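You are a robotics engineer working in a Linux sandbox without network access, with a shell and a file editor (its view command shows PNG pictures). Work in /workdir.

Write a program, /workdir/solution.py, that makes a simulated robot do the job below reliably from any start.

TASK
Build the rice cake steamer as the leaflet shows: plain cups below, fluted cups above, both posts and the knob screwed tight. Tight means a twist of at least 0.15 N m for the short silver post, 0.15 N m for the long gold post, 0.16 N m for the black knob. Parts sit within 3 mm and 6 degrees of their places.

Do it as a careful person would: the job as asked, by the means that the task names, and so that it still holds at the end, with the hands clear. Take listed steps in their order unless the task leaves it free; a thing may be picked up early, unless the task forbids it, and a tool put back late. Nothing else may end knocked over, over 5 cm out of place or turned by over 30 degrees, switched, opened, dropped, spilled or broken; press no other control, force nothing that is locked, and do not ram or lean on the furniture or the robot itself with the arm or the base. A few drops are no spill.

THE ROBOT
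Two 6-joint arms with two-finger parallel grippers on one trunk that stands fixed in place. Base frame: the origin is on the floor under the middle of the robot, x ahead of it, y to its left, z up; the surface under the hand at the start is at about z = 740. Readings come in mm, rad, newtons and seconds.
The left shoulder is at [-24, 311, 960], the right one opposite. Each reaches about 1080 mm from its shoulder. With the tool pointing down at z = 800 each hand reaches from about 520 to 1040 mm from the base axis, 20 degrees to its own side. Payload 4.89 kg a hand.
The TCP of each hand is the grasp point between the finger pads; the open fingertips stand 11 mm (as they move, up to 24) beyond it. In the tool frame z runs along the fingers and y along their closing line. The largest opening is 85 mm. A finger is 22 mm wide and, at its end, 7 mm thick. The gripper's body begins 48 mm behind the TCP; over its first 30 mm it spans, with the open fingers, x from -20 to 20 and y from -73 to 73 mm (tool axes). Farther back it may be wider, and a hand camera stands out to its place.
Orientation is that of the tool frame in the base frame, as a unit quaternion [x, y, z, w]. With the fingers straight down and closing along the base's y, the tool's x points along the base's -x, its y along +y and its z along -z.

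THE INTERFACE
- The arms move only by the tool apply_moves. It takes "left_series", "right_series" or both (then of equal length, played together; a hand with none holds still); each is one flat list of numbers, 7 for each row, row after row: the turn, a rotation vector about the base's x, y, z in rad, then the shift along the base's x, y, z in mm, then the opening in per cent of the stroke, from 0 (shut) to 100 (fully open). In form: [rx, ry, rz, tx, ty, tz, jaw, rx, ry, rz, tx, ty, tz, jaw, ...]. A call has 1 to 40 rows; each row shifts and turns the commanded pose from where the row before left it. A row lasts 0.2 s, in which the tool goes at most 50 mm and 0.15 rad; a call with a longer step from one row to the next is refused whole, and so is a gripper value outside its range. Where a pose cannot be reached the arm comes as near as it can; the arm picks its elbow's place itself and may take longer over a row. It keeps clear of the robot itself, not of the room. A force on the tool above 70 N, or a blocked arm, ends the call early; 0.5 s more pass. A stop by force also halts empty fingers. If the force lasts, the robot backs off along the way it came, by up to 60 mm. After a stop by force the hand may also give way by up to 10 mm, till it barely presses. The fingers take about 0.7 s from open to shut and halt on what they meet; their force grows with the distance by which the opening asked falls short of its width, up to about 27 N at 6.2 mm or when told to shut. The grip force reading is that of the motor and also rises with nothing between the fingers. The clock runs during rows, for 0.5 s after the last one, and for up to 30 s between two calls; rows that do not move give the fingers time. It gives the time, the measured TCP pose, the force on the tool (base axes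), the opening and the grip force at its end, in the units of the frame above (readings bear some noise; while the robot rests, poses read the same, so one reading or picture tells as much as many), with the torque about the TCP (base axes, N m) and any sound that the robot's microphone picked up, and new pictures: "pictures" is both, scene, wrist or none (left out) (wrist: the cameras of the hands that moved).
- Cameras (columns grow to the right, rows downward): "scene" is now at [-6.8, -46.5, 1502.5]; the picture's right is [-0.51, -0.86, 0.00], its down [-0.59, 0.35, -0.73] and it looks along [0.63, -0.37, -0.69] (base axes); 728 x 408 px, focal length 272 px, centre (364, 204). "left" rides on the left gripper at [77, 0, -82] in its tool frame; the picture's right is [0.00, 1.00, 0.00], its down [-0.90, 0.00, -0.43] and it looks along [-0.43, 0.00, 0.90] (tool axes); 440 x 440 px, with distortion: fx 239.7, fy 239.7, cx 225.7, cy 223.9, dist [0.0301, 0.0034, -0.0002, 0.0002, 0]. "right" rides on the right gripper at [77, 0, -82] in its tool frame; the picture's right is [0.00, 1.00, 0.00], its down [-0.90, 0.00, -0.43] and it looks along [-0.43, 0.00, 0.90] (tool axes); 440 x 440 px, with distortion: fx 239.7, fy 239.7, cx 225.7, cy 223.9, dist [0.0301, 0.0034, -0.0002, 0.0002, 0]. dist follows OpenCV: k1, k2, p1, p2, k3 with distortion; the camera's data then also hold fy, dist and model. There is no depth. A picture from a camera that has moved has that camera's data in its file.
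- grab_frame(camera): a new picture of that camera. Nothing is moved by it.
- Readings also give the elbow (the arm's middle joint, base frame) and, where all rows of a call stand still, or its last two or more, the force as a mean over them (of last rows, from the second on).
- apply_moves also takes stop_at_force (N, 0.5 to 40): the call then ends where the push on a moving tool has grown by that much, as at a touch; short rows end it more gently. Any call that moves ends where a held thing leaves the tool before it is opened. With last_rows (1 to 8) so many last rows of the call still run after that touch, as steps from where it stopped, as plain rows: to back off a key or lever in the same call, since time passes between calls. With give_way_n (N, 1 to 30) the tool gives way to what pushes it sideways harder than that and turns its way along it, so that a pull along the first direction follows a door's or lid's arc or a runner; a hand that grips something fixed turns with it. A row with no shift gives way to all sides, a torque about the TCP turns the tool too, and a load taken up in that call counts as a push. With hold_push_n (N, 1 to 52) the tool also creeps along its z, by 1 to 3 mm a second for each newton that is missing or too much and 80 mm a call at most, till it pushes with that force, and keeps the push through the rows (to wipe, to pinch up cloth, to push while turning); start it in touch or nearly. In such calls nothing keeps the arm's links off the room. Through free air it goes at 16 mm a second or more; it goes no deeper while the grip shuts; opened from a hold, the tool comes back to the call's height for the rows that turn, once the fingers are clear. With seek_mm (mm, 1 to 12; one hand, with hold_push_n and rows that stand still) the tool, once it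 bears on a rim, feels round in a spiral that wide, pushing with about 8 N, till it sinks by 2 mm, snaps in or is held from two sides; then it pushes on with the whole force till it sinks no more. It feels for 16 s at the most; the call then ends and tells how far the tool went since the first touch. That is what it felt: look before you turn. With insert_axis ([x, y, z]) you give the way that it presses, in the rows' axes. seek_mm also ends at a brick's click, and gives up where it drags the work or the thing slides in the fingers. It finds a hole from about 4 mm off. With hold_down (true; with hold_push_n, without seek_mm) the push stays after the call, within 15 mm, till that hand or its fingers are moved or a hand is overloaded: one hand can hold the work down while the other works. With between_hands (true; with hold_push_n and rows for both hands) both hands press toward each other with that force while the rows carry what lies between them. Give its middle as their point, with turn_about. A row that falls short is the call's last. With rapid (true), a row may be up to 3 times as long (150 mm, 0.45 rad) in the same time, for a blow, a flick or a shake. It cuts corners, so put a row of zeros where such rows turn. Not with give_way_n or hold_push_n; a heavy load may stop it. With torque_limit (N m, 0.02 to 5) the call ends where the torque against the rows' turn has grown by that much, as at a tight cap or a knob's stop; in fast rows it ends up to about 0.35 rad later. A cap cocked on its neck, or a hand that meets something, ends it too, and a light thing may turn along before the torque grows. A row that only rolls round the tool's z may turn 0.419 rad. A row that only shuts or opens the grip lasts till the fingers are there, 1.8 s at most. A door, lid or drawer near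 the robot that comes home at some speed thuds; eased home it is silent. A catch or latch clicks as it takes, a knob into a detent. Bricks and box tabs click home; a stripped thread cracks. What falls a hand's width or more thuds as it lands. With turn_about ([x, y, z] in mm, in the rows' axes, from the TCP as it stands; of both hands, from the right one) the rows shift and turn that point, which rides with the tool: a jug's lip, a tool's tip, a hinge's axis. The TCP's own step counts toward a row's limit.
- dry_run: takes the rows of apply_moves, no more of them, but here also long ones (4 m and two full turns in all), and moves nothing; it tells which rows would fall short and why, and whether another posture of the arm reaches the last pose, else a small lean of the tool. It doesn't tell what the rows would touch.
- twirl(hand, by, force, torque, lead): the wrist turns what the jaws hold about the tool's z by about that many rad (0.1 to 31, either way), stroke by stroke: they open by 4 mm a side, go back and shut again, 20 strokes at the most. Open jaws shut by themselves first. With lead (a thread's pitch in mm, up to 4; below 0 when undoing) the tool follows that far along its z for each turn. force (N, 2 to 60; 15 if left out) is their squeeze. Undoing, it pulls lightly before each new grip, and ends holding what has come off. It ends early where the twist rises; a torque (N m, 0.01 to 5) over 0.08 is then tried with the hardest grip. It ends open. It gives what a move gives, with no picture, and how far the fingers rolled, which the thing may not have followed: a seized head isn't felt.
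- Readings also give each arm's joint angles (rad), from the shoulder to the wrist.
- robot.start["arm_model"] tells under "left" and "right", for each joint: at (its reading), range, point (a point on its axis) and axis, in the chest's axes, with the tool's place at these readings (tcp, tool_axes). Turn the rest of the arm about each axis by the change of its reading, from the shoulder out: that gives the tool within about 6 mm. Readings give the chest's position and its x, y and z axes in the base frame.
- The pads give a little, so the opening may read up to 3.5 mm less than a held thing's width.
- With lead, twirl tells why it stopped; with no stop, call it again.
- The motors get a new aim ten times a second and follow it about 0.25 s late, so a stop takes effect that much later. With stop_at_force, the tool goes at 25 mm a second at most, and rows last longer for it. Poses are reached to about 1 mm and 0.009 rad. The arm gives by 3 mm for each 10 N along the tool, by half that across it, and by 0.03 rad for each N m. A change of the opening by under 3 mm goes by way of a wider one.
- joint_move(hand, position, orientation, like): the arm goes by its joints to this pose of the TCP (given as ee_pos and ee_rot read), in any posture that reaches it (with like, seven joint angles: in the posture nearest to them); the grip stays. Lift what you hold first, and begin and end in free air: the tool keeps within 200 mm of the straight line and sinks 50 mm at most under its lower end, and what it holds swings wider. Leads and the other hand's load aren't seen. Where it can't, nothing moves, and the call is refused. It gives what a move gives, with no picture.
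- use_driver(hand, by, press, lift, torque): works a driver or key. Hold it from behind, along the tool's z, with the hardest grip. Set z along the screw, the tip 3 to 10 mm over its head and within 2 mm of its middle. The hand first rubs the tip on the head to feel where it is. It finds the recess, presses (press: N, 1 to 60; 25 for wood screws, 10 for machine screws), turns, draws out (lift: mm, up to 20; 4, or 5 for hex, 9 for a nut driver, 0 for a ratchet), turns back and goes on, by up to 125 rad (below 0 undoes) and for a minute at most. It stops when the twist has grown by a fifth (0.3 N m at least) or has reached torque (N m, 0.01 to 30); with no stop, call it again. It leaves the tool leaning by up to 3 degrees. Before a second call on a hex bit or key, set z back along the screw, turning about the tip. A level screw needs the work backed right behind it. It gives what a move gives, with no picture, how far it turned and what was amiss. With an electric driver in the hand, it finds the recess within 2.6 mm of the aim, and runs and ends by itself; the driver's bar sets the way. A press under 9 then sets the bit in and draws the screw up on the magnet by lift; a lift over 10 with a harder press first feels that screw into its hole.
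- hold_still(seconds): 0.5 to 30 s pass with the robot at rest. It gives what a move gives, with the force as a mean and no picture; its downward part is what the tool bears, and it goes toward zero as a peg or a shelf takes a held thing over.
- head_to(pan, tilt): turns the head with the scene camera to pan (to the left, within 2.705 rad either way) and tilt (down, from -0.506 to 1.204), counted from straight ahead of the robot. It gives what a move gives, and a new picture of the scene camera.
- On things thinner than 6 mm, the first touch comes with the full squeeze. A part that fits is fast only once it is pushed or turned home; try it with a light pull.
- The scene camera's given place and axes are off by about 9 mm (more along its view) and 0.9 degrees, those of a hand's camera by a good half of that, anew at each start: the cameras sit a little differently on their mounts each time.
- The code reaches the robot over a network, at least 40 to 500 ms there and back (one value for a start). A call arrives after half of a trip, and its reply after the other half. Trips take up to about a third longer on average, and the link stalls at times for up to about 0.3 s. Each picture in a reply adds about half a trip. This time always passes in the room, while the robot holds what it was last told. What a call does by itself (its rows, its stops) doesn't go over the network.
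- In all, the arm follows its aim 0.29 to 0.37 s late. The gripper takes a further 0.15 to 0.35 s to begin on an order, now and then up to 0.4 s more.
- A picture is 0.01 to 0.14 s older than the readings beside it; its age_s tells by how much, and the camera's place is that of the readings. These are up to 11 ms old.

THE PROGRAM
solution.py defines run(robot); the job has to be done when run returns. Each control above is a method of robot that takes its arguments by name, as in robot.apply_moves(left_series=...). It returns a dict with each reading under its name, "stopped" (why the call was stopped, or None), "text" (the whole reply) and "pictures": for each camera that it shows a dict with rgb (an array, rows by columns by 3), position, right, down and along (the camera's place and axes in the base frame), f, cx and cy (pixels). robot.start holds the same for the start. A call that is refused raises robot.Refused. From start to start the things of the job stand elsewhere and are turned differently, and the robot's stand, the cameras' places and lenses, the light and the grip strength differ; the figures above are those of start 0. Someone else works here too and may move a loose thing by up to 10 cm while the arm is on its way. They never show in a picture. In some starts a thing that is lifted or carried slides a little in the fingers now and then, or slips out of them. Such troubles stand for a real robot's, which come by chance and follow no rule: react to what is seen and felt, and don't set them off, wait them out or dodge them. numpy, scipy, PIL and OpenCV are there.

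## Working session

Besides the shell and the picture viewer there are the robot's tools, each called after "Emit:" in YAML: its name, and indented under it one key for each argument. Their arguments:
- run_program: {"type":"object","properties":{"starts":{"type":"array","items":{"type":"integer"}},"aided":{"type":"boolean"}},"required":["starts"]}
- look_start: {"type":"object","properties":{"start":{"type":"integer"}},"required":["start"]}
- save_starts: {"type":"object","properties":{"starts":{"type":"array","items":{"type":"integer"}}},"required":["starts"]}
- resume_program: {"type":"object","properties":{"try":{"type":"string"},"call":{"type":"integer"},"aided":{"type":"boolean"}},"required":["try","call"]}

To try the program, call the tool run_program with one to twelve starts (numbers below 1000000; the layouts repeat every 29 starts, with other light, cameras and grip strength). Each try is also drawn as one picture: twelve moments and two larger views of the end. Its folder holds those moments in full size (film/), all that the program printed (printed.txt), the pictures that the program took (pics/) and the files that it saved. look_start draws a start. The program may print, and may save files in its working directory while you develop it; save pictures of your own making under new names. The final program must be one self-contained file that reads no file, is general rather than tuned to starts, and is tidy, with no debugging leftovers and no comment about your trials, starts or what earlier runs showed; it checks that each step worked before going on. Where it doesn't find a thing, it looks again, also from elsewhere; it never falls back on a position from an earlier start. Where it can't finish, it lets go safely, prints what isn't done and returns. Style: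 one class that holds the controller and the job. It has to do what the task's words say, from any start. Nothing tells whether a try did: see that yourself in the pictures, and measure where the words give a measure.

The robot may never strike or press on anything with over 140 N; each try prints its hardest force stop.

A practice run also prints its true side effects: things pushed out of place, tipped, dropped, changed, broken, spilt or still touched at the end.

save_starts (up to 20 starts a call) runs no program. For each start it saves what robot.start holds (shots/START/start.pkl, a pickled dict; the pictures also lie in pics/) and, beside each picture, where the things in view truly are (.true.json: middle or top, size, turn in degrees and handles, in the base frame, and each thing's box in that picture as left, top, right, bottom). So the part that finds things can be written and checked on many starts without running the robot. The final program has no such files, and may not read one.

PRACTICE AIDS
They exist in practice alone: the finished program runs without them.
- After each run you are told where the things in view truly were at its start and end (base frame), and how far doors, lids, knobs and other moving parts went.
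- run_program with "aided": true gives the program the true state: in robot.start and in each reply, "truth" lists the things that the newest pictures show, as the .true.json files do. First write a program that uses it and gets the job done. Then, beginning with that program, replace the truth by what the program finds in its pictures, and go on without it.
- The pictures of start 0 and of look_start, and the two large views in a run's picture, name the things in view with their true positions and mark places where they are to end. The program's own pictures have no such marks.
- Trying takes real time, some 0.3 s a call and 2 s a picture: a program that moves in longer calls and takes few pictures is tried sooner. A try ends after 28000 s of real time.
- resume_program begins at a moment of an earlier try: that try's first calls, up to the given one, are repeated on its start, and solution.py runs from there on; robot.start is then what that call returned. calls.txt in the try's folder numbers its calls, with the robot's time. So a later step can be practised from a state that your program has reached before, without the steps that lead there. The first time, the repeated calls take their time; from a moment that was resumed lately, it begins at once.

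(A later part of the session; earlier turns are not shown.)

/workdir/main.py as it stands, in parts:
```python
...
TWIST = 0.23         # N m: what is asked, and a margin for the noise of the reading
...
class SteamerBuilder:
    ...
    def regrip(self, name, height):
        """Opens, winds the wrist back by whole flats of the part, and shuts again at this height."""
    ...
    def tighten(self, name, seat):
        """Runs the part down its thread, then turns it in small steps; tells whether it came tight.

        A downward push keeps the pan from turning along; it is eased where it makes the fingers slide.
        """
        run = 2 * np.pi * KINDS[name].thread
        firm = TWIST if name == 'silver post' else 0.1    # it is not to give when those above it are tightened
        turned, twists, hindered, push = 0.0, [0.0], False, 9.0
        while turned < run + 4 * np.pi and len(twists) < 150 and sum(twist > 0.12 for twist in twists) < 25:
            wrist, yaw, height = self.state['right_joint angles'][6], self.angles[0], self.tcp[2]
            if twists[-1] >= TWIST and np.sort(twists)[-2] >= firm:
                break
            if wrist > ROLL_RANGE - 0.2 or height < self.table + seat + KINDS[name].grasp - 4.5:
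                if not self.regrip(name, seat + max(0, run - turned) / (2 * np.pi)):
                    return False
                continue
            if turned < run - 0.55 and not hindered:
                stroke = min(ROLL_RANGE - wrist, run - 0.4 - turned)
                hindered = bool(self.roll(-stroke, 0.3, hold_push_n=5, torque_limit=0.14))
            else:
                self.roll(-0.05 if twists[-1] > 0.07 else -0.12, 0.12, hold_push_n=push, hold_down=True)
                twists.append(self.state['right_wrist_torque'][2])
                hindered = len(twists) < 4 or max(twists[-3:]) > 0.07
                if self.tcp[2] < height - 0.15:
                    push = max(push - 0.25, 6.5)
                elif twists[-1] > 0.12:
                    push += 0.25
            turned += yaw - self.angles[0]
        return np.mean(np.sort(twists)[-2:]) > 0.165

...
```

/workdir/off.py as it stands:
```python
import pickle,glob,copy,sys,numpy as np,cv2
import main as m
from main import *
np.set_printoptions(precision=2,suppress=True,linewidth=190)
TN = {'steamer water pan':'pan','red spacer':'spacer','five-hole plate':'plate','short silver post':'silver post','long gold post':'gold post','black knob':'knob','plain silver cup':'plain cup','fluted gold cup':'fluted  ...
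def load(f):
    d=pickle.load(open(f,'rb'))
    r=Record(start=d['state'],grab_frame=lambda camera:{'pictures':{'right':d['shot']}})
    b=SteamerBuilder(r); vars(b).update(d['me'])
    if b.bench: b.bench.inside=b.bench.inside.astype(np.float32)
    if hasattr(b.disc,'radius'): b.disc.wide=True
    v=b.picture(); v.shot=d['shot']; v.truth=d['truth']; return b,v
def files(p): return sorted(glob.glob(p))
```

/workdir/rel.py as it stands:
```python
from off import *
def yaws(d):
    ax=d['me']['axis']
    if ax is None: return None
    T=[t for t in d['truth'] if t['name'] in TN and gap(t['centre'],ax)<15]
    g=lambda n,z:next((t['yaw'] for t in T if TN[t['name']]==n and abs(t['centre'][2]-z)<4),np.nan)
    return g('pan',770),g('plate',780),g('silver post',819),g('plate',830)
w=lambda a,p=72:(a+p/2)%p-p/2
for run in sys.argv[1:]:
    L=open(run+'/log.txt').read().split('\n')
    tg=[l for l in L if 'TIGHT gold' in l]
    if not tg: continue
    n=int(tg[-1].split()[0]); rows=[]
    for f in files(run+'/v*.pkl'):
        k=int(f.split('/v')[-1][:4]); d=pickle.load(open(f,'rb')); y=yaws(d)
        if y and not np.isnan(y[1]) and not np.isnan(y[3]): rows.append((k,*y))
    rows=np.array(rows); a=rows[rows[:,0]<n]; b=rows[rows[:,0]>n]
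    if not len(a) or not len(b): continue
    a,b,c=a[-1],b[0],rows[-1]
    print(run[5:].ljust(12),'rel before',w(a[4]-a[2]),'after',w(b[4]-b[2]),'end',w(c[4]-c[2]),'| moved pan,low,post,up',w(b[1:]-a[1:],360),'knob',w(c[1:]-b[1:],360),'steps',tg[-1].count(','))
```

Emit:
run_program:
  starts: [108,109,110,111,112,113,114,115,116,117,118,119]
  aided: true

```text
start 108: the program ran to its end; ended at 1067 s after 525 calls; force stops 0; side effects: none; picture: runs/038_start108/film.png
truly, at the start (base frame, mm): steamer water pan middle [776.0, -461.0, 770.0], turned -132.0 degrees; red spacer middle [528.0, -431.0, 752.0], turned -53.0 degrees; five-hole plate middle [946.0, -330.0, 748.0], turned -136.0 degrees; plain silver cup middle [606.0, -343.0, 753.0], turned 25.0 degrees; plain silver cup middle [636.0, -265.0, 753.0], turned 20.0 degrees; plain silver cup middle [472.0, -456.0, 753.0], turned 152.0 degrees; plain silver cup middle [466.0, -578.0, 753.0], turned 147.0 degrees; plain silver cup middle [338.0, -606.0, 753.0], turned 83.0 degrees; five-hole plate middle [873.0, -105.0, 748.0], turned -33.0 degrees; fluted gold cup middle [818.0, -287.0, 753.0], turned 122.0 degrees; fluted gold cup middle [587.0, -469.0, 753.0], turned -61.0 degrees; fluted gold cup middle [421.0, -738.0, 753.0], turned -170.0 degrees; fluted gold cup middle [542.0, -523.0, 753.0], turned -137.0 degrees; fluted gold cup middle [511.0, -772.0, 753.0], turned 142.0 degrees; cone drip cover middle [621.0, -637.0, 759.0], turned 135.0 degrees; short silver post middle [793.0, -224.0, 771.0], turned 42.0 degrees
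truly, at the end (base frame, mm): steamer water pan middle [779.0, -465.0, 770.0], turned -141.0 degrees; five-hole plate middle [779.0, -465.0, 830.0], turned -117.0 degrees; plain silver cup middle [773.0, -516.0, 773.0], turned -37.0 degrees; plain silver cup middle [728.0, -475.0, 775.0], turned 65.0 degrees; plain silver cup middle [754.0, -419.0, 773.0], turned 119.0 degrees; five-hole plate middle [779.0, -465.0, 780.0], turned -43.0 degrees; fluted gold cup middle [727.0, -473.0, 823.0], turned 131.0 degrees; fluted gold cup middle [755.0, -419.0, 825.0], turned 109.0 degrees; cone drip cover middle [779.0, -464.0, 879.0], turned 122.0 degrees; short silver post middle [779.0, -465.0, 819.0], turned 14.0 degrees; long gold post middle [779.0, -465.0, 874.0], turned -152.0 degrees; black knob middle [779.0, -465.0, 910.0], turned -93.0 degrees; leaflet middle [942.0, -611.0, 873.0], turned -135.0 degrees
The steamer is built.

start 109: the program ran to its end; ended at 1181 s after 603 calls; force stops 0; side effects: none; picture: runs/038_start109/film.png
truly, at the start (base frame, mm): steamer water pan middle [765.0, -487.0, 770.0], turned -133.0 degrees; red spacer middle [722.0, -225.0, 752.0], turned 155.0 degrees; five-hole plate middle [933.0, -346.0, 748.0], turned -135.0 degrees; plain silver cup middle [624.0, -345.0, 753.0], turned -137.0 degrees; plain silver cup middle [496.0, -442.0, 753.0], turned -102.0 degrees; plain silver cup middle [313.0, -624.0, 753.0], turned 164.0 degrees; plain silver cup middle [427.0, -504.0, 753.0], turned 84.0 degrees; plain silver cup middle [380.0, -710.0, 753.0], turned 125.0 degrees; five-hole plate middle [865.0, -142.0, 748.0], turned -51.0 degrees; fluted gold cup middle [555.0, -368.0, 753.0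], turned -45.0 degrees; fluted gold cup middle [583.0, -465.0, 753.0], turned 148.0 degrees; fluted gold cup middle [509.0, -542.0, 753.0], turned 164.0 degrees; fluted gold cup middle [362.0, -561.0, 753.0], turned -2.0 degrees; fluted gold cup middle [453.0, -590.0, 753.0], turned -32.0 degrees; cone drip cover middle [620.0, -626.0, 759.0], turned 130.0 degrees; short silver post middle [745.0, -329.0, 771.0], turned -1.0 degrees
truly, at the end (base frame, mm): steamer water pan middle [771.0, -488.0, 770.0], turned -137.0 degrees; five-hole plate middle [772.0, -487.0, 830.0], turned -132.0 degrees; plain silver cup middle [750.0, -535.0, 775.0], turned 140.0 degrees; plain silver cup middle [720.0, -482.0, 773.0], turned -126.0 degrees; plain silver cup middle [761.0, -437.0, 773.0], turned 72.0 degrees; five-hole plate middle [771.0, -488.0, 780.0], turned -60.0 degrees; fluted gold cup middle [751.0, -535.0, 825.0], turned -127.0 degrees; fluted gold cup middle [720.0, -482.0, 823.0], turned 144.0 degrees; fluted gold cup middle [760.0, -437.0, 823.0], turned 72.0 degrees; cone drip cover middle [772.0, -488.0, 879.0], turned 120.0 degrees; short silver post middle [771.0, -488.0, 819.0], turned -47.0 degrees; long gold post middle [771.0, -488.0, 874.0], turned 178.0 degrees; black knob middle [771.0, -488.0, 910.0], turned 30.0 degrees; leaflet middle [928.0, -623.0, 873.0], turned -135.0 degrees
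truly, parts that move: mailer left inner wall turns from 90 (shut) to 0 (open) degrees: -0 at the start, -0 to -0 on the way, -0 at the end
Setback: the spacer has shifted in the fingers.
Setback: the plain cup has shifted in the fingers.
The steamer is built.

start 110: the program ran to its end; ended at 1251 s after 534 calls; force stops 0; side effects: none; picture: runs/038_start110/film.png
truly, at the start (base frame, mm): steamer water pan middle [732.0, -499.0, 770.0], turned -135.0 degrees; red spacer middle [708.0, -260.0, 752.0], turned 158.0 degrees; five-hole plate middle [911.0, -364.0, 748.0], turned -131.0 degrees; plain silver cup middle [559.0, -377.0, 753.0], turned 125.0 degrees; plain silver cup middle [517.0, -444.0, 753.0], turned -133.0 degrees; plain silver cup middle [467.0, -803.0, 753.0], turned -13.0 degrees; plain silver cup middle [285.0, -663.0, 753.0], turned 169.0 degrees; plain silver cup middle [342.0, -611.0, 753.0], turned 51.0 degrees; five-hole plate middle [794.0, -171.0, 748.0], turned 137.0 degrees; fluted gold cup middle [597.0, -455.0, 753.0], turned 135.0 degrees; fluted gold cup middle [630.0, -302.0, 753.0], turned 24.0 degrees; fluted gold cup middle [374.0, -522.0, 753.0], turned 32.0 degrees; fluted gold cup middle [504.0, -544.0, 753.0], turned 15.0 degrees; fluted gold cup middle [420.0, -707.0, 753.0], turned 60.0 degrees; cone drip cover middle [597.0, -662.0, 759.0], turned 139.0 degrees; short silver post middle [641.0, -397.0, 771.0], turned -44.0 degrees
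truly, at the end (base frame, mm): steamer water pan middle [736.0, -498.0, 770.0], turned -137.0 degrees; red spacer middle [736.0, -497.0, 760.0], turned 165.0 degrees; five-hole plate middle [736.0, -497.0, 830.0], turned -153.0 degrees; plain silver cup middle [698.0, -534.0, 775.0], turned -158.0 degrees; plain silver cup middle [689.0, -474.0, 774.0], turned -4.0 degrees; plain silver cup middle [744.0, -447.0, 775.0], turned -24.0 degrees; five-hole plate middle [735.0, -498.0, 780.0], turned 134.0 degrees; fluted gold cup middle [690.0, -473.0, 823.0], turned 33.0 degrees; cone drip cover middle [736.0, -497.0, 879.0], turned 126.0 degrees; short silver post middle [736.0, -498.0, 819.0], turned -17.0 degrees; long gold post middle [736.0, -498.0, 874.0], turned -51.0 degrees; black knob middle [736.0, -498.0, 910.0], turned 48.0 degrees; leaflet middle [892.0, -659.0, 873.0], turned -135.0 degrees
truly, parts that move: mailer lid turns from 90 (shut) to 0 (open) degrees: -0 at the start, -0 to -0 on the way, -0 at the end
Setback: the plate slipped out of the fingers.
Setback: the cover slipped out of the fingers.
The steamer is built.

start 111: the program ran to its end; ended at 1136 s after 566 calls; force stops 0; side effects: none; picture: runs/038_start111/film.png
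truly, at the start (base frame, mm): steamer water pan middle [783.0, -464.0, 770.0], turned -141.0 degrees; red spacer middle [722.0, -248.0, 752.0], turned -54.0 degrees; five-hole plate middle [933.0, -346.0, 748.0], turned -135.0 degrees; plain silver cup middle [459.0, -585.0, 753.0], turned 47.0 degrees; plain silver cup middle [526.0, -410.0, 753.0], turned 130.0 degrees; plain silver cup middle [479.0, -464.0, 753.0], turned 169.0 degrees; plain silver cup middle [469.0, -724.0, 753.0], turned 79.0 degrees; plain silver cup middle [410.0, -521.0, 753.0], turned 153.0 degrees; five-hole plate middle [884.0, -156.0, 748.0], turned -110.0 degrees; fluted gold cup middle [594.0, -336.0, 753.0], turned -28.0 degrees; fluted gold cup middle [519.0, -543.0, 753.0], turned 51.0 degrees; fluted gold cup middle [670.0, -274.0, 753.0], turned 122.0 degrees; fluted gold cup middle [334.0, -599.0, 753.0], turned 109.0 degrees; fluted gold cup middle [373.0, -683.0, 753.0], turned -176.0 degrees; cone drip cover middle [623.0, -628.0, 759.0], turned 134.0 degrees; short silver post middle [699.0, -352.0, 771.0], turned 109.0 degrees
truly, at the end (base frame, mm): steamer water pan middle [791.0, -471.0, 770.0], turned -144.0 degrees; red spacer middle [791.0, -470.0, 760.0], turned -76.0 degrees; five-hole plate middle [791.0, -472.0, 830.0], turned -98.0 degrees; plain silver cup middle [743.0, -493.0, 775.0], turned -175.0 degrees; plain silver cup middle [756.0, -433.0, 773.0], turned 102.0 degrees; five-hole plate middle [791.0, -471.0, 780.0], turned -102.0 degrees; fluted gold cup middle [745.0, -496.0, 823.0], turned 28.0 degrees; fluted gold cup middle [754.0, -435.0, 823.0], turned 105.0 degrees; cone drip cover middle [791.0, -471.0, 879.0], turned 116.0 degrees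; short silver post middle [791.0, -471.0, 819.0], turned 147.0 degrees; long gold post middle [791.0, -471.0, 874.0], turned -26.0 degrees; black knob middle [791.0, -471.0, 910.0], turned 164.0 degrees; leaflet middle [928.0, -623.0, 873.0], turned -135.0 degrees
truly, parts that move: mailer left inner wall turns from 90 (shut) to 0 (open) degrees: -0 at the start, -0 to -0 on the way, -0 at the end
Setback: the plain cup slipped out of the fingers.
Setback: the plain cup has shifted in the fingers.
Setback: the plate has shifted in the fingers.
Setback: the gold post has shifted in the fingers.
The steamer is built.

start 112: the program ran to its end; ended at 968 s after 473 calls; force stops 0; side effects: none; picture: runs/038_start112/film.png
truly, at the start (base frame, mm): steamer water pan middle [766.0, -476.0, 770.0], turned -137.0 degrees; red spacer middle [699.0, -355.0, 752.0], turned 139.0 degrees; five-hole plate middle [942.0, -336.0, 748.0], turned -137.0 degrees; plain silver cup middle [574.0, -354.0, 753.0], turned 81.0 degrees; plain silver cup middle [512.0, -409.0, 753.0], turned 34.0 degrees; plain silver cup middle [472.0, -472.0, 753.0], turned 161.0 degrees; plain silver cup middle [409.0, -516.0, 753.0], turned 169.0 degrees; plain silver cup middle [292.0, -602.0, 753.0], turned 145.0 degrees; five-hole plate middle [890.0, -122.0, 748.0], turned -46.0 degrees; fluted gold cup middle [618.0, -411.0, 753.0], turned 140.0 degrees; fluted gold cup middle [569.0, -462.0, 753.0], turned 139.0 degrees; fluted gold cup middle [532.0, -523.0, 753.0], turned 157.0 degrees; fluted gold cup middle [459.0, -582.0, 753.0], turned 176.0 degrees; fluted gold cup middle [366.0, -671.0, 753.0], turned -115.0 degrees; cone drip cover middle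 [615.0, -641.0, 759.0], turned 57.0 degrees; short silver post middle [729.0, -299.0, 771.0], turned -30.0 degrees
truly, at the end (base frame, mm): steamer water pan middle [766.0, -469.0, 770.0], turned -142.0 degrees; red spacer middle [766.0, -470.0, 760.0], turned 155.0 degrees; five-hole plate middle [766.0, -469.0, 830.0], turned -124.0 degrees; plain silver cup middle [714.0, -471.0, 774.0], turned 117.0 degrees; plain silver cup middle [749.0, -421.0, 773.0], turned -10.0 degrees; five-hole plate middle [766.0, -470.0, 780.0], turned -53.0 degrees; fluted gold cup middle [714.0, -471.0, 825.0], turned 173.0 degrees; fluted gold cup middle [748.0, -421.0, 825.0], turned 157.0 degrees; cone drip cover middle [766.0, -469.0, 879.0], turned 48.0 degrees; short silver post middle [766.0, -469.0, 819.0], turned -46.0 degrees; long gold post middle [766.0, -469.0, 874.0], turned -97.0 degrees; black knob middle [766.0, -469.0, 910.0], turned 85.0 degrees; leaflet middle [928.0, -623.0, 873.0], turned -135.0 degrees
The steamer is built.

start 113: the program ran to its end; ended at 1011 s after 480 calls; force stops 0; side effects: none; picture: runs/038_start113/film.png
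truly, at the start (base frame, mm): steamer water pan middle [782.0, -468.0, 770.0], turned -138.0 degrees; red spacer middle [701.0, -197.0, 752.0], turned 64.0 degrees; five-hole plate middle [939.0, -324.0, 748.0], turned -140.0 degrees; plain silver cup middle [569.0, -355.0, 753.0], turned 137.0 degrees; plain silver cup middle [497.0, -503.0, 753.0], turned -40.0 degrees; plain silver cup middle [632.0, -282.0, 753.0], turned 23.0 degrees; plain silver cup middle [395.0, -548.0, 753.0], turned 53.0 degrees; plain silver cup middle [474.0, -579.0, 753.0], turned -39.0 degrees; five-hole plate middle [852.0, -151.0, 748.0], turned -137.0 degrees; fluted gold cup middle [642.0, -396.0, 753.0], turned 68.0 degrees; fluted gold cup middle [579.0, -466.0, 753.0], turned 118.0 degrees; fluted gold cup middle [714.0, -329.0, 753.0], turned 48.0 degrees; fluted gold cup middle [431.0, -670.0, 753.0], turned -72.0 degrees; fluted gold cup middle [337.0, -617.0, 753.0], turned -156.0 degrees; cone drip cover middle [619.0, -654.0, 759.0], turned 136.0 degrees; short silver post middle [517.0, -436.0, 771.0], turned 152.0 degrees
truly, at the end (base frame, mm): steamer water pan middle [792.0, -472.0, 770.0], turned -140.0 degrees; red spacer middle [791.0, -472.0, 760.0], turned 62.0 degrees; five-hole plate middle [792.0, -472.0, 830.0], turned -147.0 degrees; plain silver cup middle [759.0, -513.0, 773.0], turned -129.0 degrees; plain silver cup middle [794.0, -421.0, 775.0], turned -130.0 degrees; plain silver cup middle [743.0, -454.0, 773.0], turned 39.0 degrees; five-hole plate middle [792.0, -473.0, 780.0], turned -147.0 degrees; fluted gold cup middle [759.0, -512.0, 824.0], turned 85.0 degrees; fluted gold cup middle [820.0, -515.0, 824.0], turned 68.0 degrees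; fluted gold cup middle [744.0, -453.0, 825.0], turned -35.0 degrees; fluted gold cup middle [796.0, -420.0, 824.0], turned -91.0 degrees; cone drip cover middle [792.0, -472.0, 879.0], turned 120.0 degrees; short silver post middle [792.0, -472.0, 819.0], turned 169.0 degrees; black knob middle [792.0, -472.0, 910.0], turned 65.0 degrees; leaflet middle [928.0, -623.0, 873.0], turned -135.0 degrees
The steamer is built.

start 114: the program ran to its end; ended at 850 s after 467 calls; force stops 0; side effects: none; picture: runs/038_start114/film.png
truly, at the start (base frame, mm): steamer water pan middle [773.0, -469.0, 770.0], turned -134.0 degrees; red spacer middle [699.0, -310.0, 752.0], turned -109.0 degrees; five-hole plate middle [933.0, -346.0, 748.0], turned -135.0 degrees; plain silver cup middle [575.0, -353.0, 753.0], turned 50.0 degrees; plain silver cup middle [530.0, -410.0, 753.0], turned 147.0 degrees; plain silver cup middle [488.0, -480.0, 753.0], turned 137.0 degrees; plain silver cup middle [412.0, -518.0, 753.0], turned 24.0 degrees; plain silver cup middle [360.0, -685.0, 753.0], turned -4.0 degrees; five-hole plate middle [837.0, -174.0, 748.0], turned 141.0 degrees; fluted gold cup middle [654.0, -378.0, 753.0], turned 46.0 degrees; fluted gold cup middle [584.0, -491.0, 753.0], turned -12.0 degrees; fluted gold cup middle [476.0, -562.0, 753.0], turned 136.0 degrees; fluted gold cup middle [425.0, -631.0, 753.0], turned 131.0 degrees; fluted gold cup middle [489.0, -727.0, 753.0], turned 34.0 degrees; cone drip cover middle [626.0, -633.0, 759.0], turned 135.0 degrees; short silver post middle [736.0, -280.0, 771.0], turned 46.0 degrees
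truly, at the end (base frame, mm): steamer water pan middle [773.0, -466.0, 770.0], turned -137.0 degrees; five-hole plate middle [774.0, -465.0, 830.0], turned -149.0 degrees; plain silver cup middle [726.0, -444.0, 774.0], turned 31.0 degrees; plain silver cup middle [738.0, -504.0, 774.0], turned -168.0 degrees; plain silver cup middle [779.0, -415.0, 773.0], turned -67.0 degrees; five-hole plate middle [773.0, -466.0, 780.0], turned 137.0 degrees; fluted gold cup middle [726.0, -445.0, 825.0], turned 54.0 degrees; fluted gold cup middle [740.0, -505.0, 825.0], turned 69.0 degrees; fluted gold cup middle [778.0, -414.0, 825.0], turned 72.0 degrees; cone drip cover middle [774.0, -466.0, 879.0], turned 120.0 degrees; short silver post middle [773.0, -466.0, 819.0], turned 28.0 degrees; long gold post middle [773.0, -466.0, 874.0], turned -151.0 degrees; black knob middle [773.0, -466.0, 910.0], turned -73.0 degrees; leaflet middle [928.0, -623.0, 873.0], turned -135.0 degrees
The steamer is built.

start 115: the program ran to its end; ended at 918 s after 463 calls; force stops 0; side effects: none; picture: runs/038_start115/film.png
truly, at the start (base frame, mm): steamer water pan middle [743.0, -496.0, 770.0], turned -140.0 degrees; red spacer middle [773.0, -330.0, 752.0], turned 27.0 degrees; five-hole plate middle [898.0, -382.0, 748.0], turned -135.0 degrees; plain silver cup middle [572.0, -351.0, 753.0], turned -137.0 degrees; plain silver cup middle [381.0, -567.0, 753.0], turned -47.0 degrees; plain silver cup middle [464.0, -479.0, 753.0], turned -88.0 degrees; plain silver cup middle [348.0, -681.0, 753.0], turned 14.0 degrees; five-hole plate middle [849.0, -191.0, 748.0], turned -110.0 degrees; fluted gold cup middle [612.0, -411.0, 753.0], turned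 113.0 degrees; fluted gold cup middle [703.0, -346.0, 753.0], turned -128.0 degrees; fluted gold cup middle [550.0, -513.0, 753.0], turned 158.0 degrees; fluted gold cup middle [493.0, -566.0, 753.0], turned 151.0 degrees; fluted gold cup middle [435.0, -757.0, 753.0], turned 58.0 degrees; cone drip cover middle [580.0, -675.0, 759.0], turned -49.0 degrees; short silver post middle [651.0, -288.0, 771.0], turned 3.0 degrees; long gold post middle [702.0, -239.0, 776.0], turned -148.0 degrees
truly, at the end (base frame, mm): steamer water pan middle [746.0, -496.0, 770.0], turned -143.0 degrees; red spacer middle [746.0, -496.0, 760.0], turned 39.0 degrees; five-hole plate middle [746.0, -496.0, 830.0], turned -176.0 degrees; plain silver cup middle [697.0, -514.0, 774.0], turned -104.0 degrees; plain silver cup middle [713.0, -455.0, 775.0], turned -4.0 degrees; five-hole plate middle [746.0, -495.0, 780.0], turned -105.0 degrees; fluted gold cup middle [750.0, -548.0, 823.0], turned -26.0 degrees; fluted gold cup middle [698.0, -516.0, 825.0], turned -78.0 degrees; fluted gold cup middle [713.0, -457.0, 823.0], turned 70.0 degrees; cone drip cover middle [746.0, -496.0, 879.0], turned -64.0 degrees; short silver post middle [746.0, -496.0, 819.0], turned -41.0 degrees; long gold post middle [746.0, -496.0, 874.0], turned 142.0 degrees; black knob middle [746.0, -496.0, 910.0], turned -89.0 degrees; leaflet middle [917.0, -634.0, 873.0], turned -135.0 degrees
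The steamer is built.

start 116: the program ran to its end; ended at 1231 s after 556 calls; force stops 0; side effects: none; picture: runs/038_start116/film.png
truly, at the start (base frame, mm): steamer water pan middle [783.0, -477.0, 770.0], turned -135.0 degrees; red spacer middle [653.0, -255.0, 752.0], turned 28.0 degrees; five-hole plate middle [933.0, -346.0, 748.0], turned -135.0 degrees; plain silver cup middle [589.0, -329.0, 753.0], turned -47.0 degrees; plain silver cup middle [375.0, -615.0, 753.0], turned 169.0 degrees; plain silver cup middle [483.0, -476.0, 753.0], turned -177.0 degrees; plain silver cup middle [608.0, -462.0, 753.0], turned 49.0 degrees; plain silver cup middle [421.0, -534.0, 753.0], turned 162.0 degrees; five-hole plate middle [892.0, -121.0, 748.0], turned 150.0 degrees; fluted gold cup middle [660.0, -398.0, 753.0], turned 41.0 degrees; fluted gold cup middle [545.0, -410.0, 753.0], turned 20.0 degrees; fluted gold cup middle [526.0, -544.0, 753.0], turned -140.0 degrees; fluted gold cup middle [432.0, -697.0, 753.0], turned 86.0 degrees; fluted gold cup middle [619.0, -809.0, 753.0], turned -21.0 degrees; cone drip cover middle [640.0, -623.0, 759.0], turned 128.0 degrees; short silver post middle [791.0, -247.0, 771.0], turned -24.0 degrees
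truly, at the end (base frame, mm): steamer water pan middle [787.0, -478.0, 770.0], turned -139.0 degrees; red spacer middle [786.0, -477.0, 760.0], turned 23.0 degrees; five-hole plate middle [787.0, -478.0, 780.0], turned -140.0 degrees; plain silver cup middle [759.0, -522.0, 773.0], turned 178.0 degrees; plain silver cup middle [784.0, -426.0, 773.0], turned 124.0 degrees; plain silver cup middle [737.0, -465.0, 775.0], turned 62.0 degrees; five-hole plate middle [787.0, -477.0, 830.0], turned 150.0 degrees; fluted gold cup middle [736.0, -466.0, 825.0], turned 121.0 degrees; fluted gold cup middle [782.0, -425.0, 825.0], turned -74.0 degrees; cone drip cover middle [788.0, -477.0, 879.0], turned 118.0 degrees; short silver post middle [787.0, -478.0, 819.0], turned -68.0 degrees; long gold post middle [787.0, -478.0, 874.0], turned -81.0 degrees; black knob middle [787.0, -478.0, 910.0], turned -109.0 degrees; leaflet middle [928.0, -623.0, 873.0], turned -135.0 degrees
truly, parts that move: mailer left outer wall turns from 90 (shut) to 0 (open) degrees: -0 at the start, -0 to -0 on the way, -0 at the end
Setback: the plate slipped out of the fingers.
Setback: the plate slipped out of the fingers.
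Setback: the fluted cup has shifted in the fingers.
The steamer is built.

start 117: the program ran to its end; ended at 883 s after 460 calls; force stops 0; side effects: none; picture: runs/038_start117/film.png
truly, at the start (base frame, mm): steamer water pan middle [764.0, -483.0, 770.0], turned -145.0 degrees; red spacer middle [1055.0, -250.0, 752.0], turned -73.0 degrees; five-hole plate middle [933.0, -346.0, 748.0], turned -135.0 degrees; plain silver cup middle [603.0, -308.0, 753.0], turned -53.0 degrees; plain silver cup middle [512.0, -389.0, 753.0], turned 131.0 degrees; plain silver cup middle [361.0, -584.0, 753.0], turned -40.0 degrees; plain silver cup middle [420.0, -519.0, 753.0], turned 162.0 degrees; plain silver cup middle [410.0, -717.0, 753.0], turned -48.0 degrees; five-hole plate middle [884.0, -156.0, 748.0], turned -110.0 degrees; fluted gold cup middle [626.0, -389.0, 753.0], turned 1.0 degrees; fluted gold cup middle [576.0, -457.0, 753.0], turned 162.0 degrees; fluted gold cup middle [496.0, -559.0, 753.0], turned 162.0 degrees; fluted gold cup middle [451.0, -625.0, 753.0], turned 76.0 degrees; fluted gold cup middle [497.0, -740.0, 753.0], turned 55.0 degrees; cone drip cover middle [632.0, -637.0, 759.0], turned 137.0 degrees; short silver post middle [667.0, -292.0, 771.0], turned -29.0 degrees
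truly, at the end (base frame, mm): steamer water pan middle [764.0, -486.0, 770.0], turned -146.0 degrees; red spacer middle [763.0, -486.0, 760.0], turned -83.0 degrees; five-hole plate middle [764.0, -486.0, 830.0], turned -109.0 degrees; plain silver cup middle [714.0, -499.0, 775.0], turned -9.0 degrees; plain silver cup middle [736.0, -442.0, 775.0], turned -74.0 degrees; five-hole plate middle [764.0, -486.0, 780.0], turned -112.0 degrees; fluted gold cup middle [714.0, -501.0, 824.0], turned 12.0 degrees; fluted gold cup middle [734.0, -443.0, 823.0], turned 35.0 degrees; cone drip cover middle [764.0, -486.0, 879.0], turned 130.0 degrees; short silver post middle [764.0, -486.0, 819.0], turned -54.0 degrees; long gold post middle [764.0, -486.0, 874.0], turned -33.0 degrees; black knob middle [764.0, -486.0, 910.0], turned -79.0 degrees; leaflet middle [924.0, -630.0, 873.0], turned -136.0 degrees
The steamer is built.

start 118: the program ran to its end; ended at 962 s after 473 calls; force stops 0; side effects: none; picture: runs/038_start118/film.png
truly, at the start (base frame, mm): steamer water pan middle [767.0, -534.0, 770.0], turned -135.0 degrees; five-hole plate middle [933.0, -417.0, 748.0], turned -135.0 degrees; plain silver cup middle [575.0, -432.0, 753.0], turned -99.0 degrees; plain silver cup middle [655.0, -403.0, 753.0], turned -58.0 degrees; plain silver cup middle [485.0, -649.0, 753.0], turned 39.0 degrees; plain silver cup middle [565.0, -852.0, 753.0], turned 171.0 degrees; plain silver cup middle [546.0, -569.0, 753.0], turned 126.0 degrees; five-hole plate middle [884.0, -226.0, 748.0], turned -110.0 degrees; fluted gold cup middle [617.0, -491.0, 753.0], turned 142.0 degrees; fluted gold cup middle [427.0, -725.0, 753.0], turned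 75.0 degrees; fluted gold cup middle [484.0, -501.0, 753.0], turned 135.0 degrees; fluted gold cup middle [446.0, -590.0, 753.0], turned -123.0 degrees; fluted gold cup middle [326.0, -671.0, 753.0], turned 84.0 degrees; cone drip cover middle [626.0, -704.0, 759.0], turned 135.0 degrees; short silver post middle [783.0, -340.0, 771.0], turned 15.0 degrees; long gold post middle [613.0, -344.0, 776.0], turned -132.0 degrees
truly, at the end (base frame, mm): steamer water pan middle [773.0, -533.0, 770.0], turned -142.0 degrees; five-hole plate middle [774.0, -534.0, 830.0], turned -179.0 degrees; plain silver cup middle [771.0, -585.0, 773.0], turned -152.0 degrees; plain silver cup middle [723.0, -548.0, 774.0], turned -10.0 degrees; plain silver cup middle [744.0, -490.0, 773.0], turned 154.0 degrees; five-hole plate middle [773.0, -533.0, 780.0], turned -110.0 degrees; fluted gold cup middle [724.0, -551.0, 825.0], turned -141.0 degrees; fluted gold cup middle [742.0, -493.0, 823.0], turned 127.0 degrees; cone drip cover middle [773.0, -534.0, 879.0], turned 130.0 degrees; long gold post middle [773.0, -533.0, 874.0], turned -155.0 degrees; black knob middle [773.0, -533.0, 910.0], turned -148.0 degrees; leaflet middle [927.0, -698.0, 873.0], turned -135.0 degrees
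truly, parts that move: mailer left inner wall turns from 90 (shut) to 0 (open) degrees: -0 at the start, -0 to -0 on the way, -0 at the end
The steamer is built.

start 119: the program ran to its end; ended at 926 s after 480 calls; force stops 0; side effects: none; picture: runs/038_start119/film.png
truly, at the start (base frame, mm): steamer water pan middle [772.0, -481.0, 770.0], turned -144.0 degrees; red spacer middle [694.0, -376.0, 752.0], turned 13.0 degrees; five-hole plate middle [933.0, -346.0, 748.0], turned -135.0 degrees; plain silver cup middle [571.0, -365.0, 753.0], turned 121.0 degrees; plain silver cup middle [720.0, -326.0, 753.0], turned -130.0 degrees; plain silver cup middle [469.0, -467.0, 753.0], turned 24.0 degrees; plain silver cup middle [367.0, -490.0, 753.0], turned 110.0 degrees; plain silver cup middle [346.0, -600.0, 753.0], turned 75.0 degrees; five-hole plate middle [866.0, -129.0, 748.0], turned 59.0 degrees; fluted gold cup middle [676.0, -268.0, 753.0], turned 19.0 degrees; fluted gold cup middle [609.0, -437.0, 753.0], turned 153.0 degrees; fluted gold cup middle [434.0, -714.0, 753.0], turned 12.0 degrees; fluted gold cup middle [480.0, -576.0, 753.0], turned -140.0 degrees; fluted gold cup middle [530.0, -749.0, 753.0], turned -58.0 degrees; cone drip cover middle [626.0, -633.0, 759.0], turned 135.0 degrees; short silver post middle [750.0, -218.0, 771.0], turned -72.0 degrees
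truly, at the end (base frame, mm): steamer water pan middle [780.0, -485.0, 770.0], turned -151.0 degrees; red spacer middle [779.0, -485.0, 760.0], turned 100.0 degrees; five-hole plate middle [780.0, -485.0, 830.0], turned -163.0 degrees; plain silver cup middle [736.0, -513.0, 775.0], turned -135.0 degrees; plain silver cup middle [739.0, -452.0, 775.0], turned -136.0 degrees; plain silver cup middle [798.0, -436.0, 775.0], turned -4.0 degrees; five-hole plate middle [779.0, -485.0, 780.0], turned 51.0 degrees; fluted gold cup middle [738.0, -515.0, 825.0], turned 87.0 degrees; fluted gold cup middle [739.0, -454.0, 823.0], turned -67.0 degrees; cone drip cover middle [779.0, -485.0, 879.0], turned 132.0 degrees; short silver post middle [780.0, -485.0, 819.0], turned -91.0 degrees; black knob middle [780.0, -485.0, 910.0], turned -77.0 degrees; leaflet middle [928.0, -623.0, 873.0], turned -135.0 degrees
Setback: the spacer does not go down on the rod.
The steamer is built.
```

```bash
cd /workdir && cp main.py solution.py; cat > tw.sh <<'EOF'
for r in "$@"; do echo ${r#runs/} $(grep -m1 'grip<regrip.*g=[12]' $r/log.txt | grep -o 'g=[0-9.]*') $(grep 'TIGHT' $r/log.txt | python -c "
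import sys
for l in sys.stdin:
    t=eval(l[l.index('['):]); print(('NOT ' if 'NOT' in l else '')+l.split('TIGHT')[1].split()[0],len(t),sorted(t)[-3:],end='|')"); done
EOF
bash tw.sh runs/038_*; python verify.py runs/038_* | cut -c1-70; python rel.py runs/038_* | cut -c1-60; df -h . | tail -1
```

```text
038_start108 g=21.1 silver 38 [21, 23, 24]|gold 38 [21, 22, 22]|knob 13 [18, 19, 24]|
038_start109 g=21.9 silver 60 [22, 22, 24]|gold 23 [18, 22, 23]|knob 12 [16, 21, 23]|
038_start110 silver 9 [21, 25, 27]|gold 11 [22, 22, 25]|knob 14 [21, 22, 25]|
038_start111 g=28.7 silver 14 [21, 24, 28]|gold 11 [21, 22, 26]|knob 17 [19, 21, 26]|
038_start112 g=28.6 silver 18 [22, 23, 24]|gold 11 [17, 22, 23]|knob 15 [19, 22, 27]|
038_start113 g=29.6 silver 8 [16, 24, 26]|gold 14 [18, 21, 30]|knob 15 [18, 20, 23]|
038_start114 g=23.9 silver 12 [21, 25, 27]|gold 16 [19, 20, 23]|knob 16 [16, 22, 23]|
038_start115 silver 17 [20, 23, 23]|gold 10 [17, 18, 27]|knob 13 [22, 22, 23]|
038_start116 silver 12 [21, 25, 28]|gold 9 [20, 22, 24]|knob 16 [19, 22, 26]|
038_start117 silver 8 [18, 27, 31]|gold 10 [20, 22, 28]|knob 14 [19, 20, 24]|
038_start118 g=27.5 silver 24 [22, 27, 29]|gold 11 [16, 22, 23]|knob 13 [15, 16, 24]|
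038_start119 g=26.7 silver 19 [19, 23, 25]|gold 16 [21, 22, 25]|knob 8 [13, 17, 24]|
038_start108 10 cups off<= 0.7 dz -2.0 0.0 tilt<= 1.0 pan(770,0)spac(7
038_start109 10 cups off<= 1.5 dz -2.0 0.0 tilt<= 3.0 pan(770,0)spac(7
038_start110 10 cups off<= 0.9 dz -2.0 0.0 tilt<= 1.0 pan(770,0)spac(7
038_start111 10 cups off<= 1.0 dz -2.0 0.0 tilt<= 1.0 pan(770,0)spac(7
038_start112 10 cups off<= 0.9 dz -2.0 0.0 tilt<= 1.0 pan(770,0)spac(7
038_start113 10 cups off<= 0.9 dz -2.0 0.0 tilt<= 1.0 pan(770,0)spac(7
038_start114 10 cups off<= 1.0 dz -2.0 0.0 tilt<= 2.0 pan(770,0)spac(7
038_start115 10 cups off<= 0.7 dz -2.0 0.0 tilt<= 1.0 pan(770,0)spac(7
038_start116 10 cups off<= 1.0 dz -2.0 0.0 tilt<= 1.0 pan(770,0)spac(7
038_start117 10 cups off<= 0.7 dz -2.0 0.0 tilt<= 1.0 pan(770,0)spac(7
038_start118 10 cups off<= 0.9 dz -2.0 0.0 tilt<= 1.0 pan(770,0)spac(7
038_start119 10 cups off<= 0.7 dz -2.0 0.0 tilt<= 2.0 pan(770,0)spac(7
038_start108 rel before 7.0 after -1.0 end -2.0 | moved pan,
038_start109 rel before 7.0 after 2.0 end 0.0 | moved pan,lo
038_start110 rel before 7.0 after 4.0 end 1.0 | moved pan,lo
038_start111 rel before 9.0 after 6.0 end 4.0 | moved pan,lo
038_start112 rel before 7.0 after 3.0 end 1.0 | moved pan,lo
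038_start113 rel before 7.0 after 2.0 end 0.0 | moved pan,lo
038_start114 rel before 8.0 after 4.0 end 2.0 | moved pan,lo
038_start115 rel before 7.0 after 5.0 end 1.0 | moved pan,lo
038_start116 rel before 7.0 after 5.0 end 2.0 | moved pan,lo
038_start117 rel before 7.0 after 5.0 end 3.0 | moved pan,lo
038_start118 rel before 7.0 after 5.0 end 3.0 | moved pan,lo
038_start119 rel before 7.0 after 3.0 end 2.0 | moved pan,lo
/dev/vda        252G  9.5G   72G  12% /
```

```bash
cd /workdir && grep -H 'TIGHT knob' runs/038_*/log.txt | sed -E 's/runs.038_start//; s/.log.txt:[0-9]+ TIGHT//; s/, /,/g'; awk '/^  #(2[5-9]|[3-6][0-9]) |^(2[5-9]|[3-6][0-9]) /' runs/038_start119/log.txt | sed -E 's/ q7=[-0-9.]+//; s/ g=[0-9.]+//; s/ Tz=[-0-9.]+//' | cut -c1-230 | head -48
```

```text
108 knob 38.29 z -3.05 [2,7,9,-1,8,6,13,15,15,19,16,18,24]
109 knob 38.17 z -1.03 [2,6,5,12,13,10,11,14,16,14,21,23]
110 knob 38.28 z -0.85 [1,6,8,5,13,9,13,15,18,15,18,22,21,25]
111 knob 38.35 z -1.33 [3,5,9,11,10,9,10,11,14,17,17,21,18,15,19,18,26]
112 knob 38.46 z -0.60 [2,3,2,6,10,6,12,13,16,19,15,17,22,19,27]
113 knob 38.25 z -1.10 [5,4,8,8,8,11,13,13,18,12,18,17,18,20,23]
114 knob 38.58 z -3.97 [1,4,9,5,10,6,16,10,16,4,10,6,14,16,22,23]
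115 knob 38.30 z 0.43 [6,3,10,7,7,14,15,16,11,15,22,22,23]
116 knob 38.31 z -1.31 [8,4,5,9,11,11,11,10,13,10,18,14,18,19,22,26]
117 knob 38.27 z -1.01 [7,6,8,7,14,13,11,13,10,16,18,20,19,24]
118 knob 38.23 z -1.73 [3,5,8,7,9,12,14,10,14,16,15,14,24]
119 knob 38.05 z -0.34 [2,7,7,9,6,13,17,24]
25 fit find_stack 1.00 d 1.09 grow 0.31 err [0.3 0. ]
  #26 t=53.1 move<travel rows=12  p=[694.5, -376.4, 857.9] F=[0.2, -0.6, -0.5] w=35.0 
27 fit measure 0.95 d 3.92 grow -0.07
27 measure spacer [ 694. -372.] err [0.1 0.1]
  #28 t=54.9 move<pick rows=4  p=[694.4, -376.9, 793.8] F=[0.2, -0.7, -0.8] w=35.0 
  #29 t=57.0 shift<pick rows=7 {'stop_at_force': 5} p=[693.4, -376.5, 770.1] F=[-0.9, -0.5, -0.5] w=35.0 
30 fit measure 0.93 d 0.15 grow 0.06
30 measure spacer [ 694.1 -375.9] err [0.2 0. ]
  #31 t=58.7 grip<pick rows=1  p=[693.3, -376.5, 770.1] F=[0.0, 0.1, -0.1] w=19.5 
  #32 t=60.0 shift<pick rows=3  p=[693.0, -376.3, 781.9] F=[-0.8, 0.0, -0.2] w=19.5 
  #33 t=63.8 move<travel rows=15  p=[773.0, -481.2, 845.9] F=[-0.1, 0.6, 0.5] w=19.5 
34 fit check_hold 0.85 d 0.40 grow 0.00 spacer tilt 1.62 true 0.22
34 fit bring_over 0.87 d 0.66 grow 0.00
  #35 t=65.8 move<hold_over rows=5  p=[773.2, -481.0, 835.6] F=[1.0, 0.4, 0.5] w=19.5 
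  #36 t=67.3 shift<lower rows=33 {'stop_at_force': 3} p=[773.5, -481.7, 830.5] F=[-0.1, -0.2, -0.4] w=19.5 ["stopped in row 5 (right hand): the force on the tool changed by as much as was asked; the commanded pose now lies on the 
36 lower spacer 52.40
  #37 t=69.0 put_on_rod<persist rows=5 {'hold_push_n': 6} p=[773.1, -481.2, 818.7] F=[0.4, -0.1, 0.7] w=19.5 
  #38 t=74.8 shift<lower rows=25 {'stop_at_force': 3} p=[773.0, -481.4, 773.7] F=[0.2, -0.3, 0.5] w=18.7 
38 lower spacer -4.40
38 WITHDRAW
  #40 t=77.8 shift<withdraw rows=11  p=[773.0, -481.7, 844.4] F=[0.1, 0.1, 0.3] w=18.7 
40 ASIDE spacer -0.00
  #41 t=80.8 move<travel rows=9  p=[804.4, -335.0, 827.8] F=[0.5, -0.5, 1.0] w=18.7 
  #42 t=83.9 shift<set_aside rows=12 {'stop_at_force': 5} p=[804.7, -336.1, 785.7] F=[0.5, -0.7, 0.2] w=18.7 
  #43 t=87.4 shift<set_aside rows=24 {'stop_at_force': 2.5} p=[804.6, -336.2, 765.7] F=[0.0, 0.3, 0.6] w=18.7 ["stopped in row 15 (right hand): the force on the tool changed by as much as was asked; the commanded pose now lies on 
  #44 t=89.4 grip<let_go rows=1  p=[804.6, -336.2, 765.8] F=[-0.5, 0.1, 0.1] w=29.0 
  #45 t=90.9 shift<let_go rows=4  p=[804.8, -337.6, 799.6] F=[0.5, -0.4, 0.4] w=29.0 
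45 at [ 804. -336.]
  #46 t=93.8 move<travel rows=11  p=[809.1, -505.6, 938.1] F=[0.4, 0.8, -0.4] w=85.1 
47 fit find_stack 1.00 d 0.63 grow 0.36 err [ 0.7 -0.5]
  #48 t=96.5 move<travel rows=8  p=[801.8, -336.9, 858.3] F=[-0.1, -0.2, 0.7] w=35.7 
49 fit measure 0.97 d 4.26 grow -0.07
49 measure spacer [ 800. -336.] err [ 0.2 -0.5]
  #50 t=98.3 move<pick rows=4  p=[803.5, -336.7, 793.3] F=[-0.4, -0.9, -0.4] w=35.3 
  #51 t=100.4 shift<pick rows=7 {'stop_at_force': 5} p=[804.5, -336.9, 769.4] F=[0.2, -0.1, -0.2] w=35.3 
52 fit measure 0.92 d 0.16 grow 0.07
52 measure spacer [ 804.2 -336.5] err [ 0.2 -0.3]
  #53 t=101.9 grip<pick rows=1  p=[804.5, -336.9, 769.5] F=[0.2, 0.0, 0.3] w=19.7 
  #54 t=103.2 shift<pick rows=3  p=[803.9, -336.5, 781.0] F=[-0.1, -0.4, -0.3] w=19.7 
  #55 t=105.8 move<travel rows=9  p=[773.4, -481.2, 845.4] F=[0.2, -0.8, -0.6] w=19.7 
56 fit check_hold 0.85 d 0.36 grow 0.00 spacer tilt 1.23 true 0.30
56 fit bring_over 1.00 d 0.84 grow 0.00
  #57 t=107.7 move<hold_over rows=5  p=[773.1, -481.5, 835.5] F=[0.6, 0.1, -0.2] w=19.7 
  #58 t=114.6 shift<lower rows=33 {'stop_at_force': 3} p=[773.5, -482.0, 777.5] F=[-1.1, 0.0, 1.1] w=19.7 ["stopped in row 32 (right hand): the force on the tool changed by as much as was asked; the commanded pose now lies on the 
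58 lower spacer -0.00
  #59 t=115.9 grip<let_go rows=1  p=[773.0, -483.0, 777.7] F=[-0.5, -0.1, -1.0] w=30.0 
  #60 t=117.7 shift<let_go rows=5  p=[773.1, -483.0, 835.5] F=[-0.2, -0.1, -0.5] w=30.0 
  #61 t=119.8 move<travel rows=7  p=[810.4, -505.2, 938.3] F=[0.2, 0.8, 0.8] w=84.8 
```

```bash
cd /workdir && python - <<'EOF'
s = open('main.py').read()
def rep(a, b):
    global s
    assert s.count(a) == 1, (a, s.count(a))
    s = s.replace(a, b)
rep('''        A downward push keeps the pan from turning along; it is eased where it makes the fingers slide.
''', '''        A downward push keeps the pan from turning along; it is eased where it makes the fingers slide.
        The twist reads noisy, so a second reading has to bear it out.
''')
rep("firm = TWIST if name == 'silver post' else 0.1 ", "firm = TWIST if name == 'silver post' else 0.21 ")
open('main.py', 'w').write(s)
EOF
awk 'length > 120 {print FNR": "$0}' main.py; python -c "import main" && cp main.py solution.py && cp main.py main_v10.py; grep -n 'truth\|open(\|pickle\|print(' solution.py
```

```text
1463:                print(f'Setback: {trouble}.')
1475:            print('The steamer is built.')
1477:            print(f'Given up: {trouble}. Not done: {", ".join(name for name, _ in steps)}.')
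1483:            print(f'The hand is not clear: {trouble}.')
```

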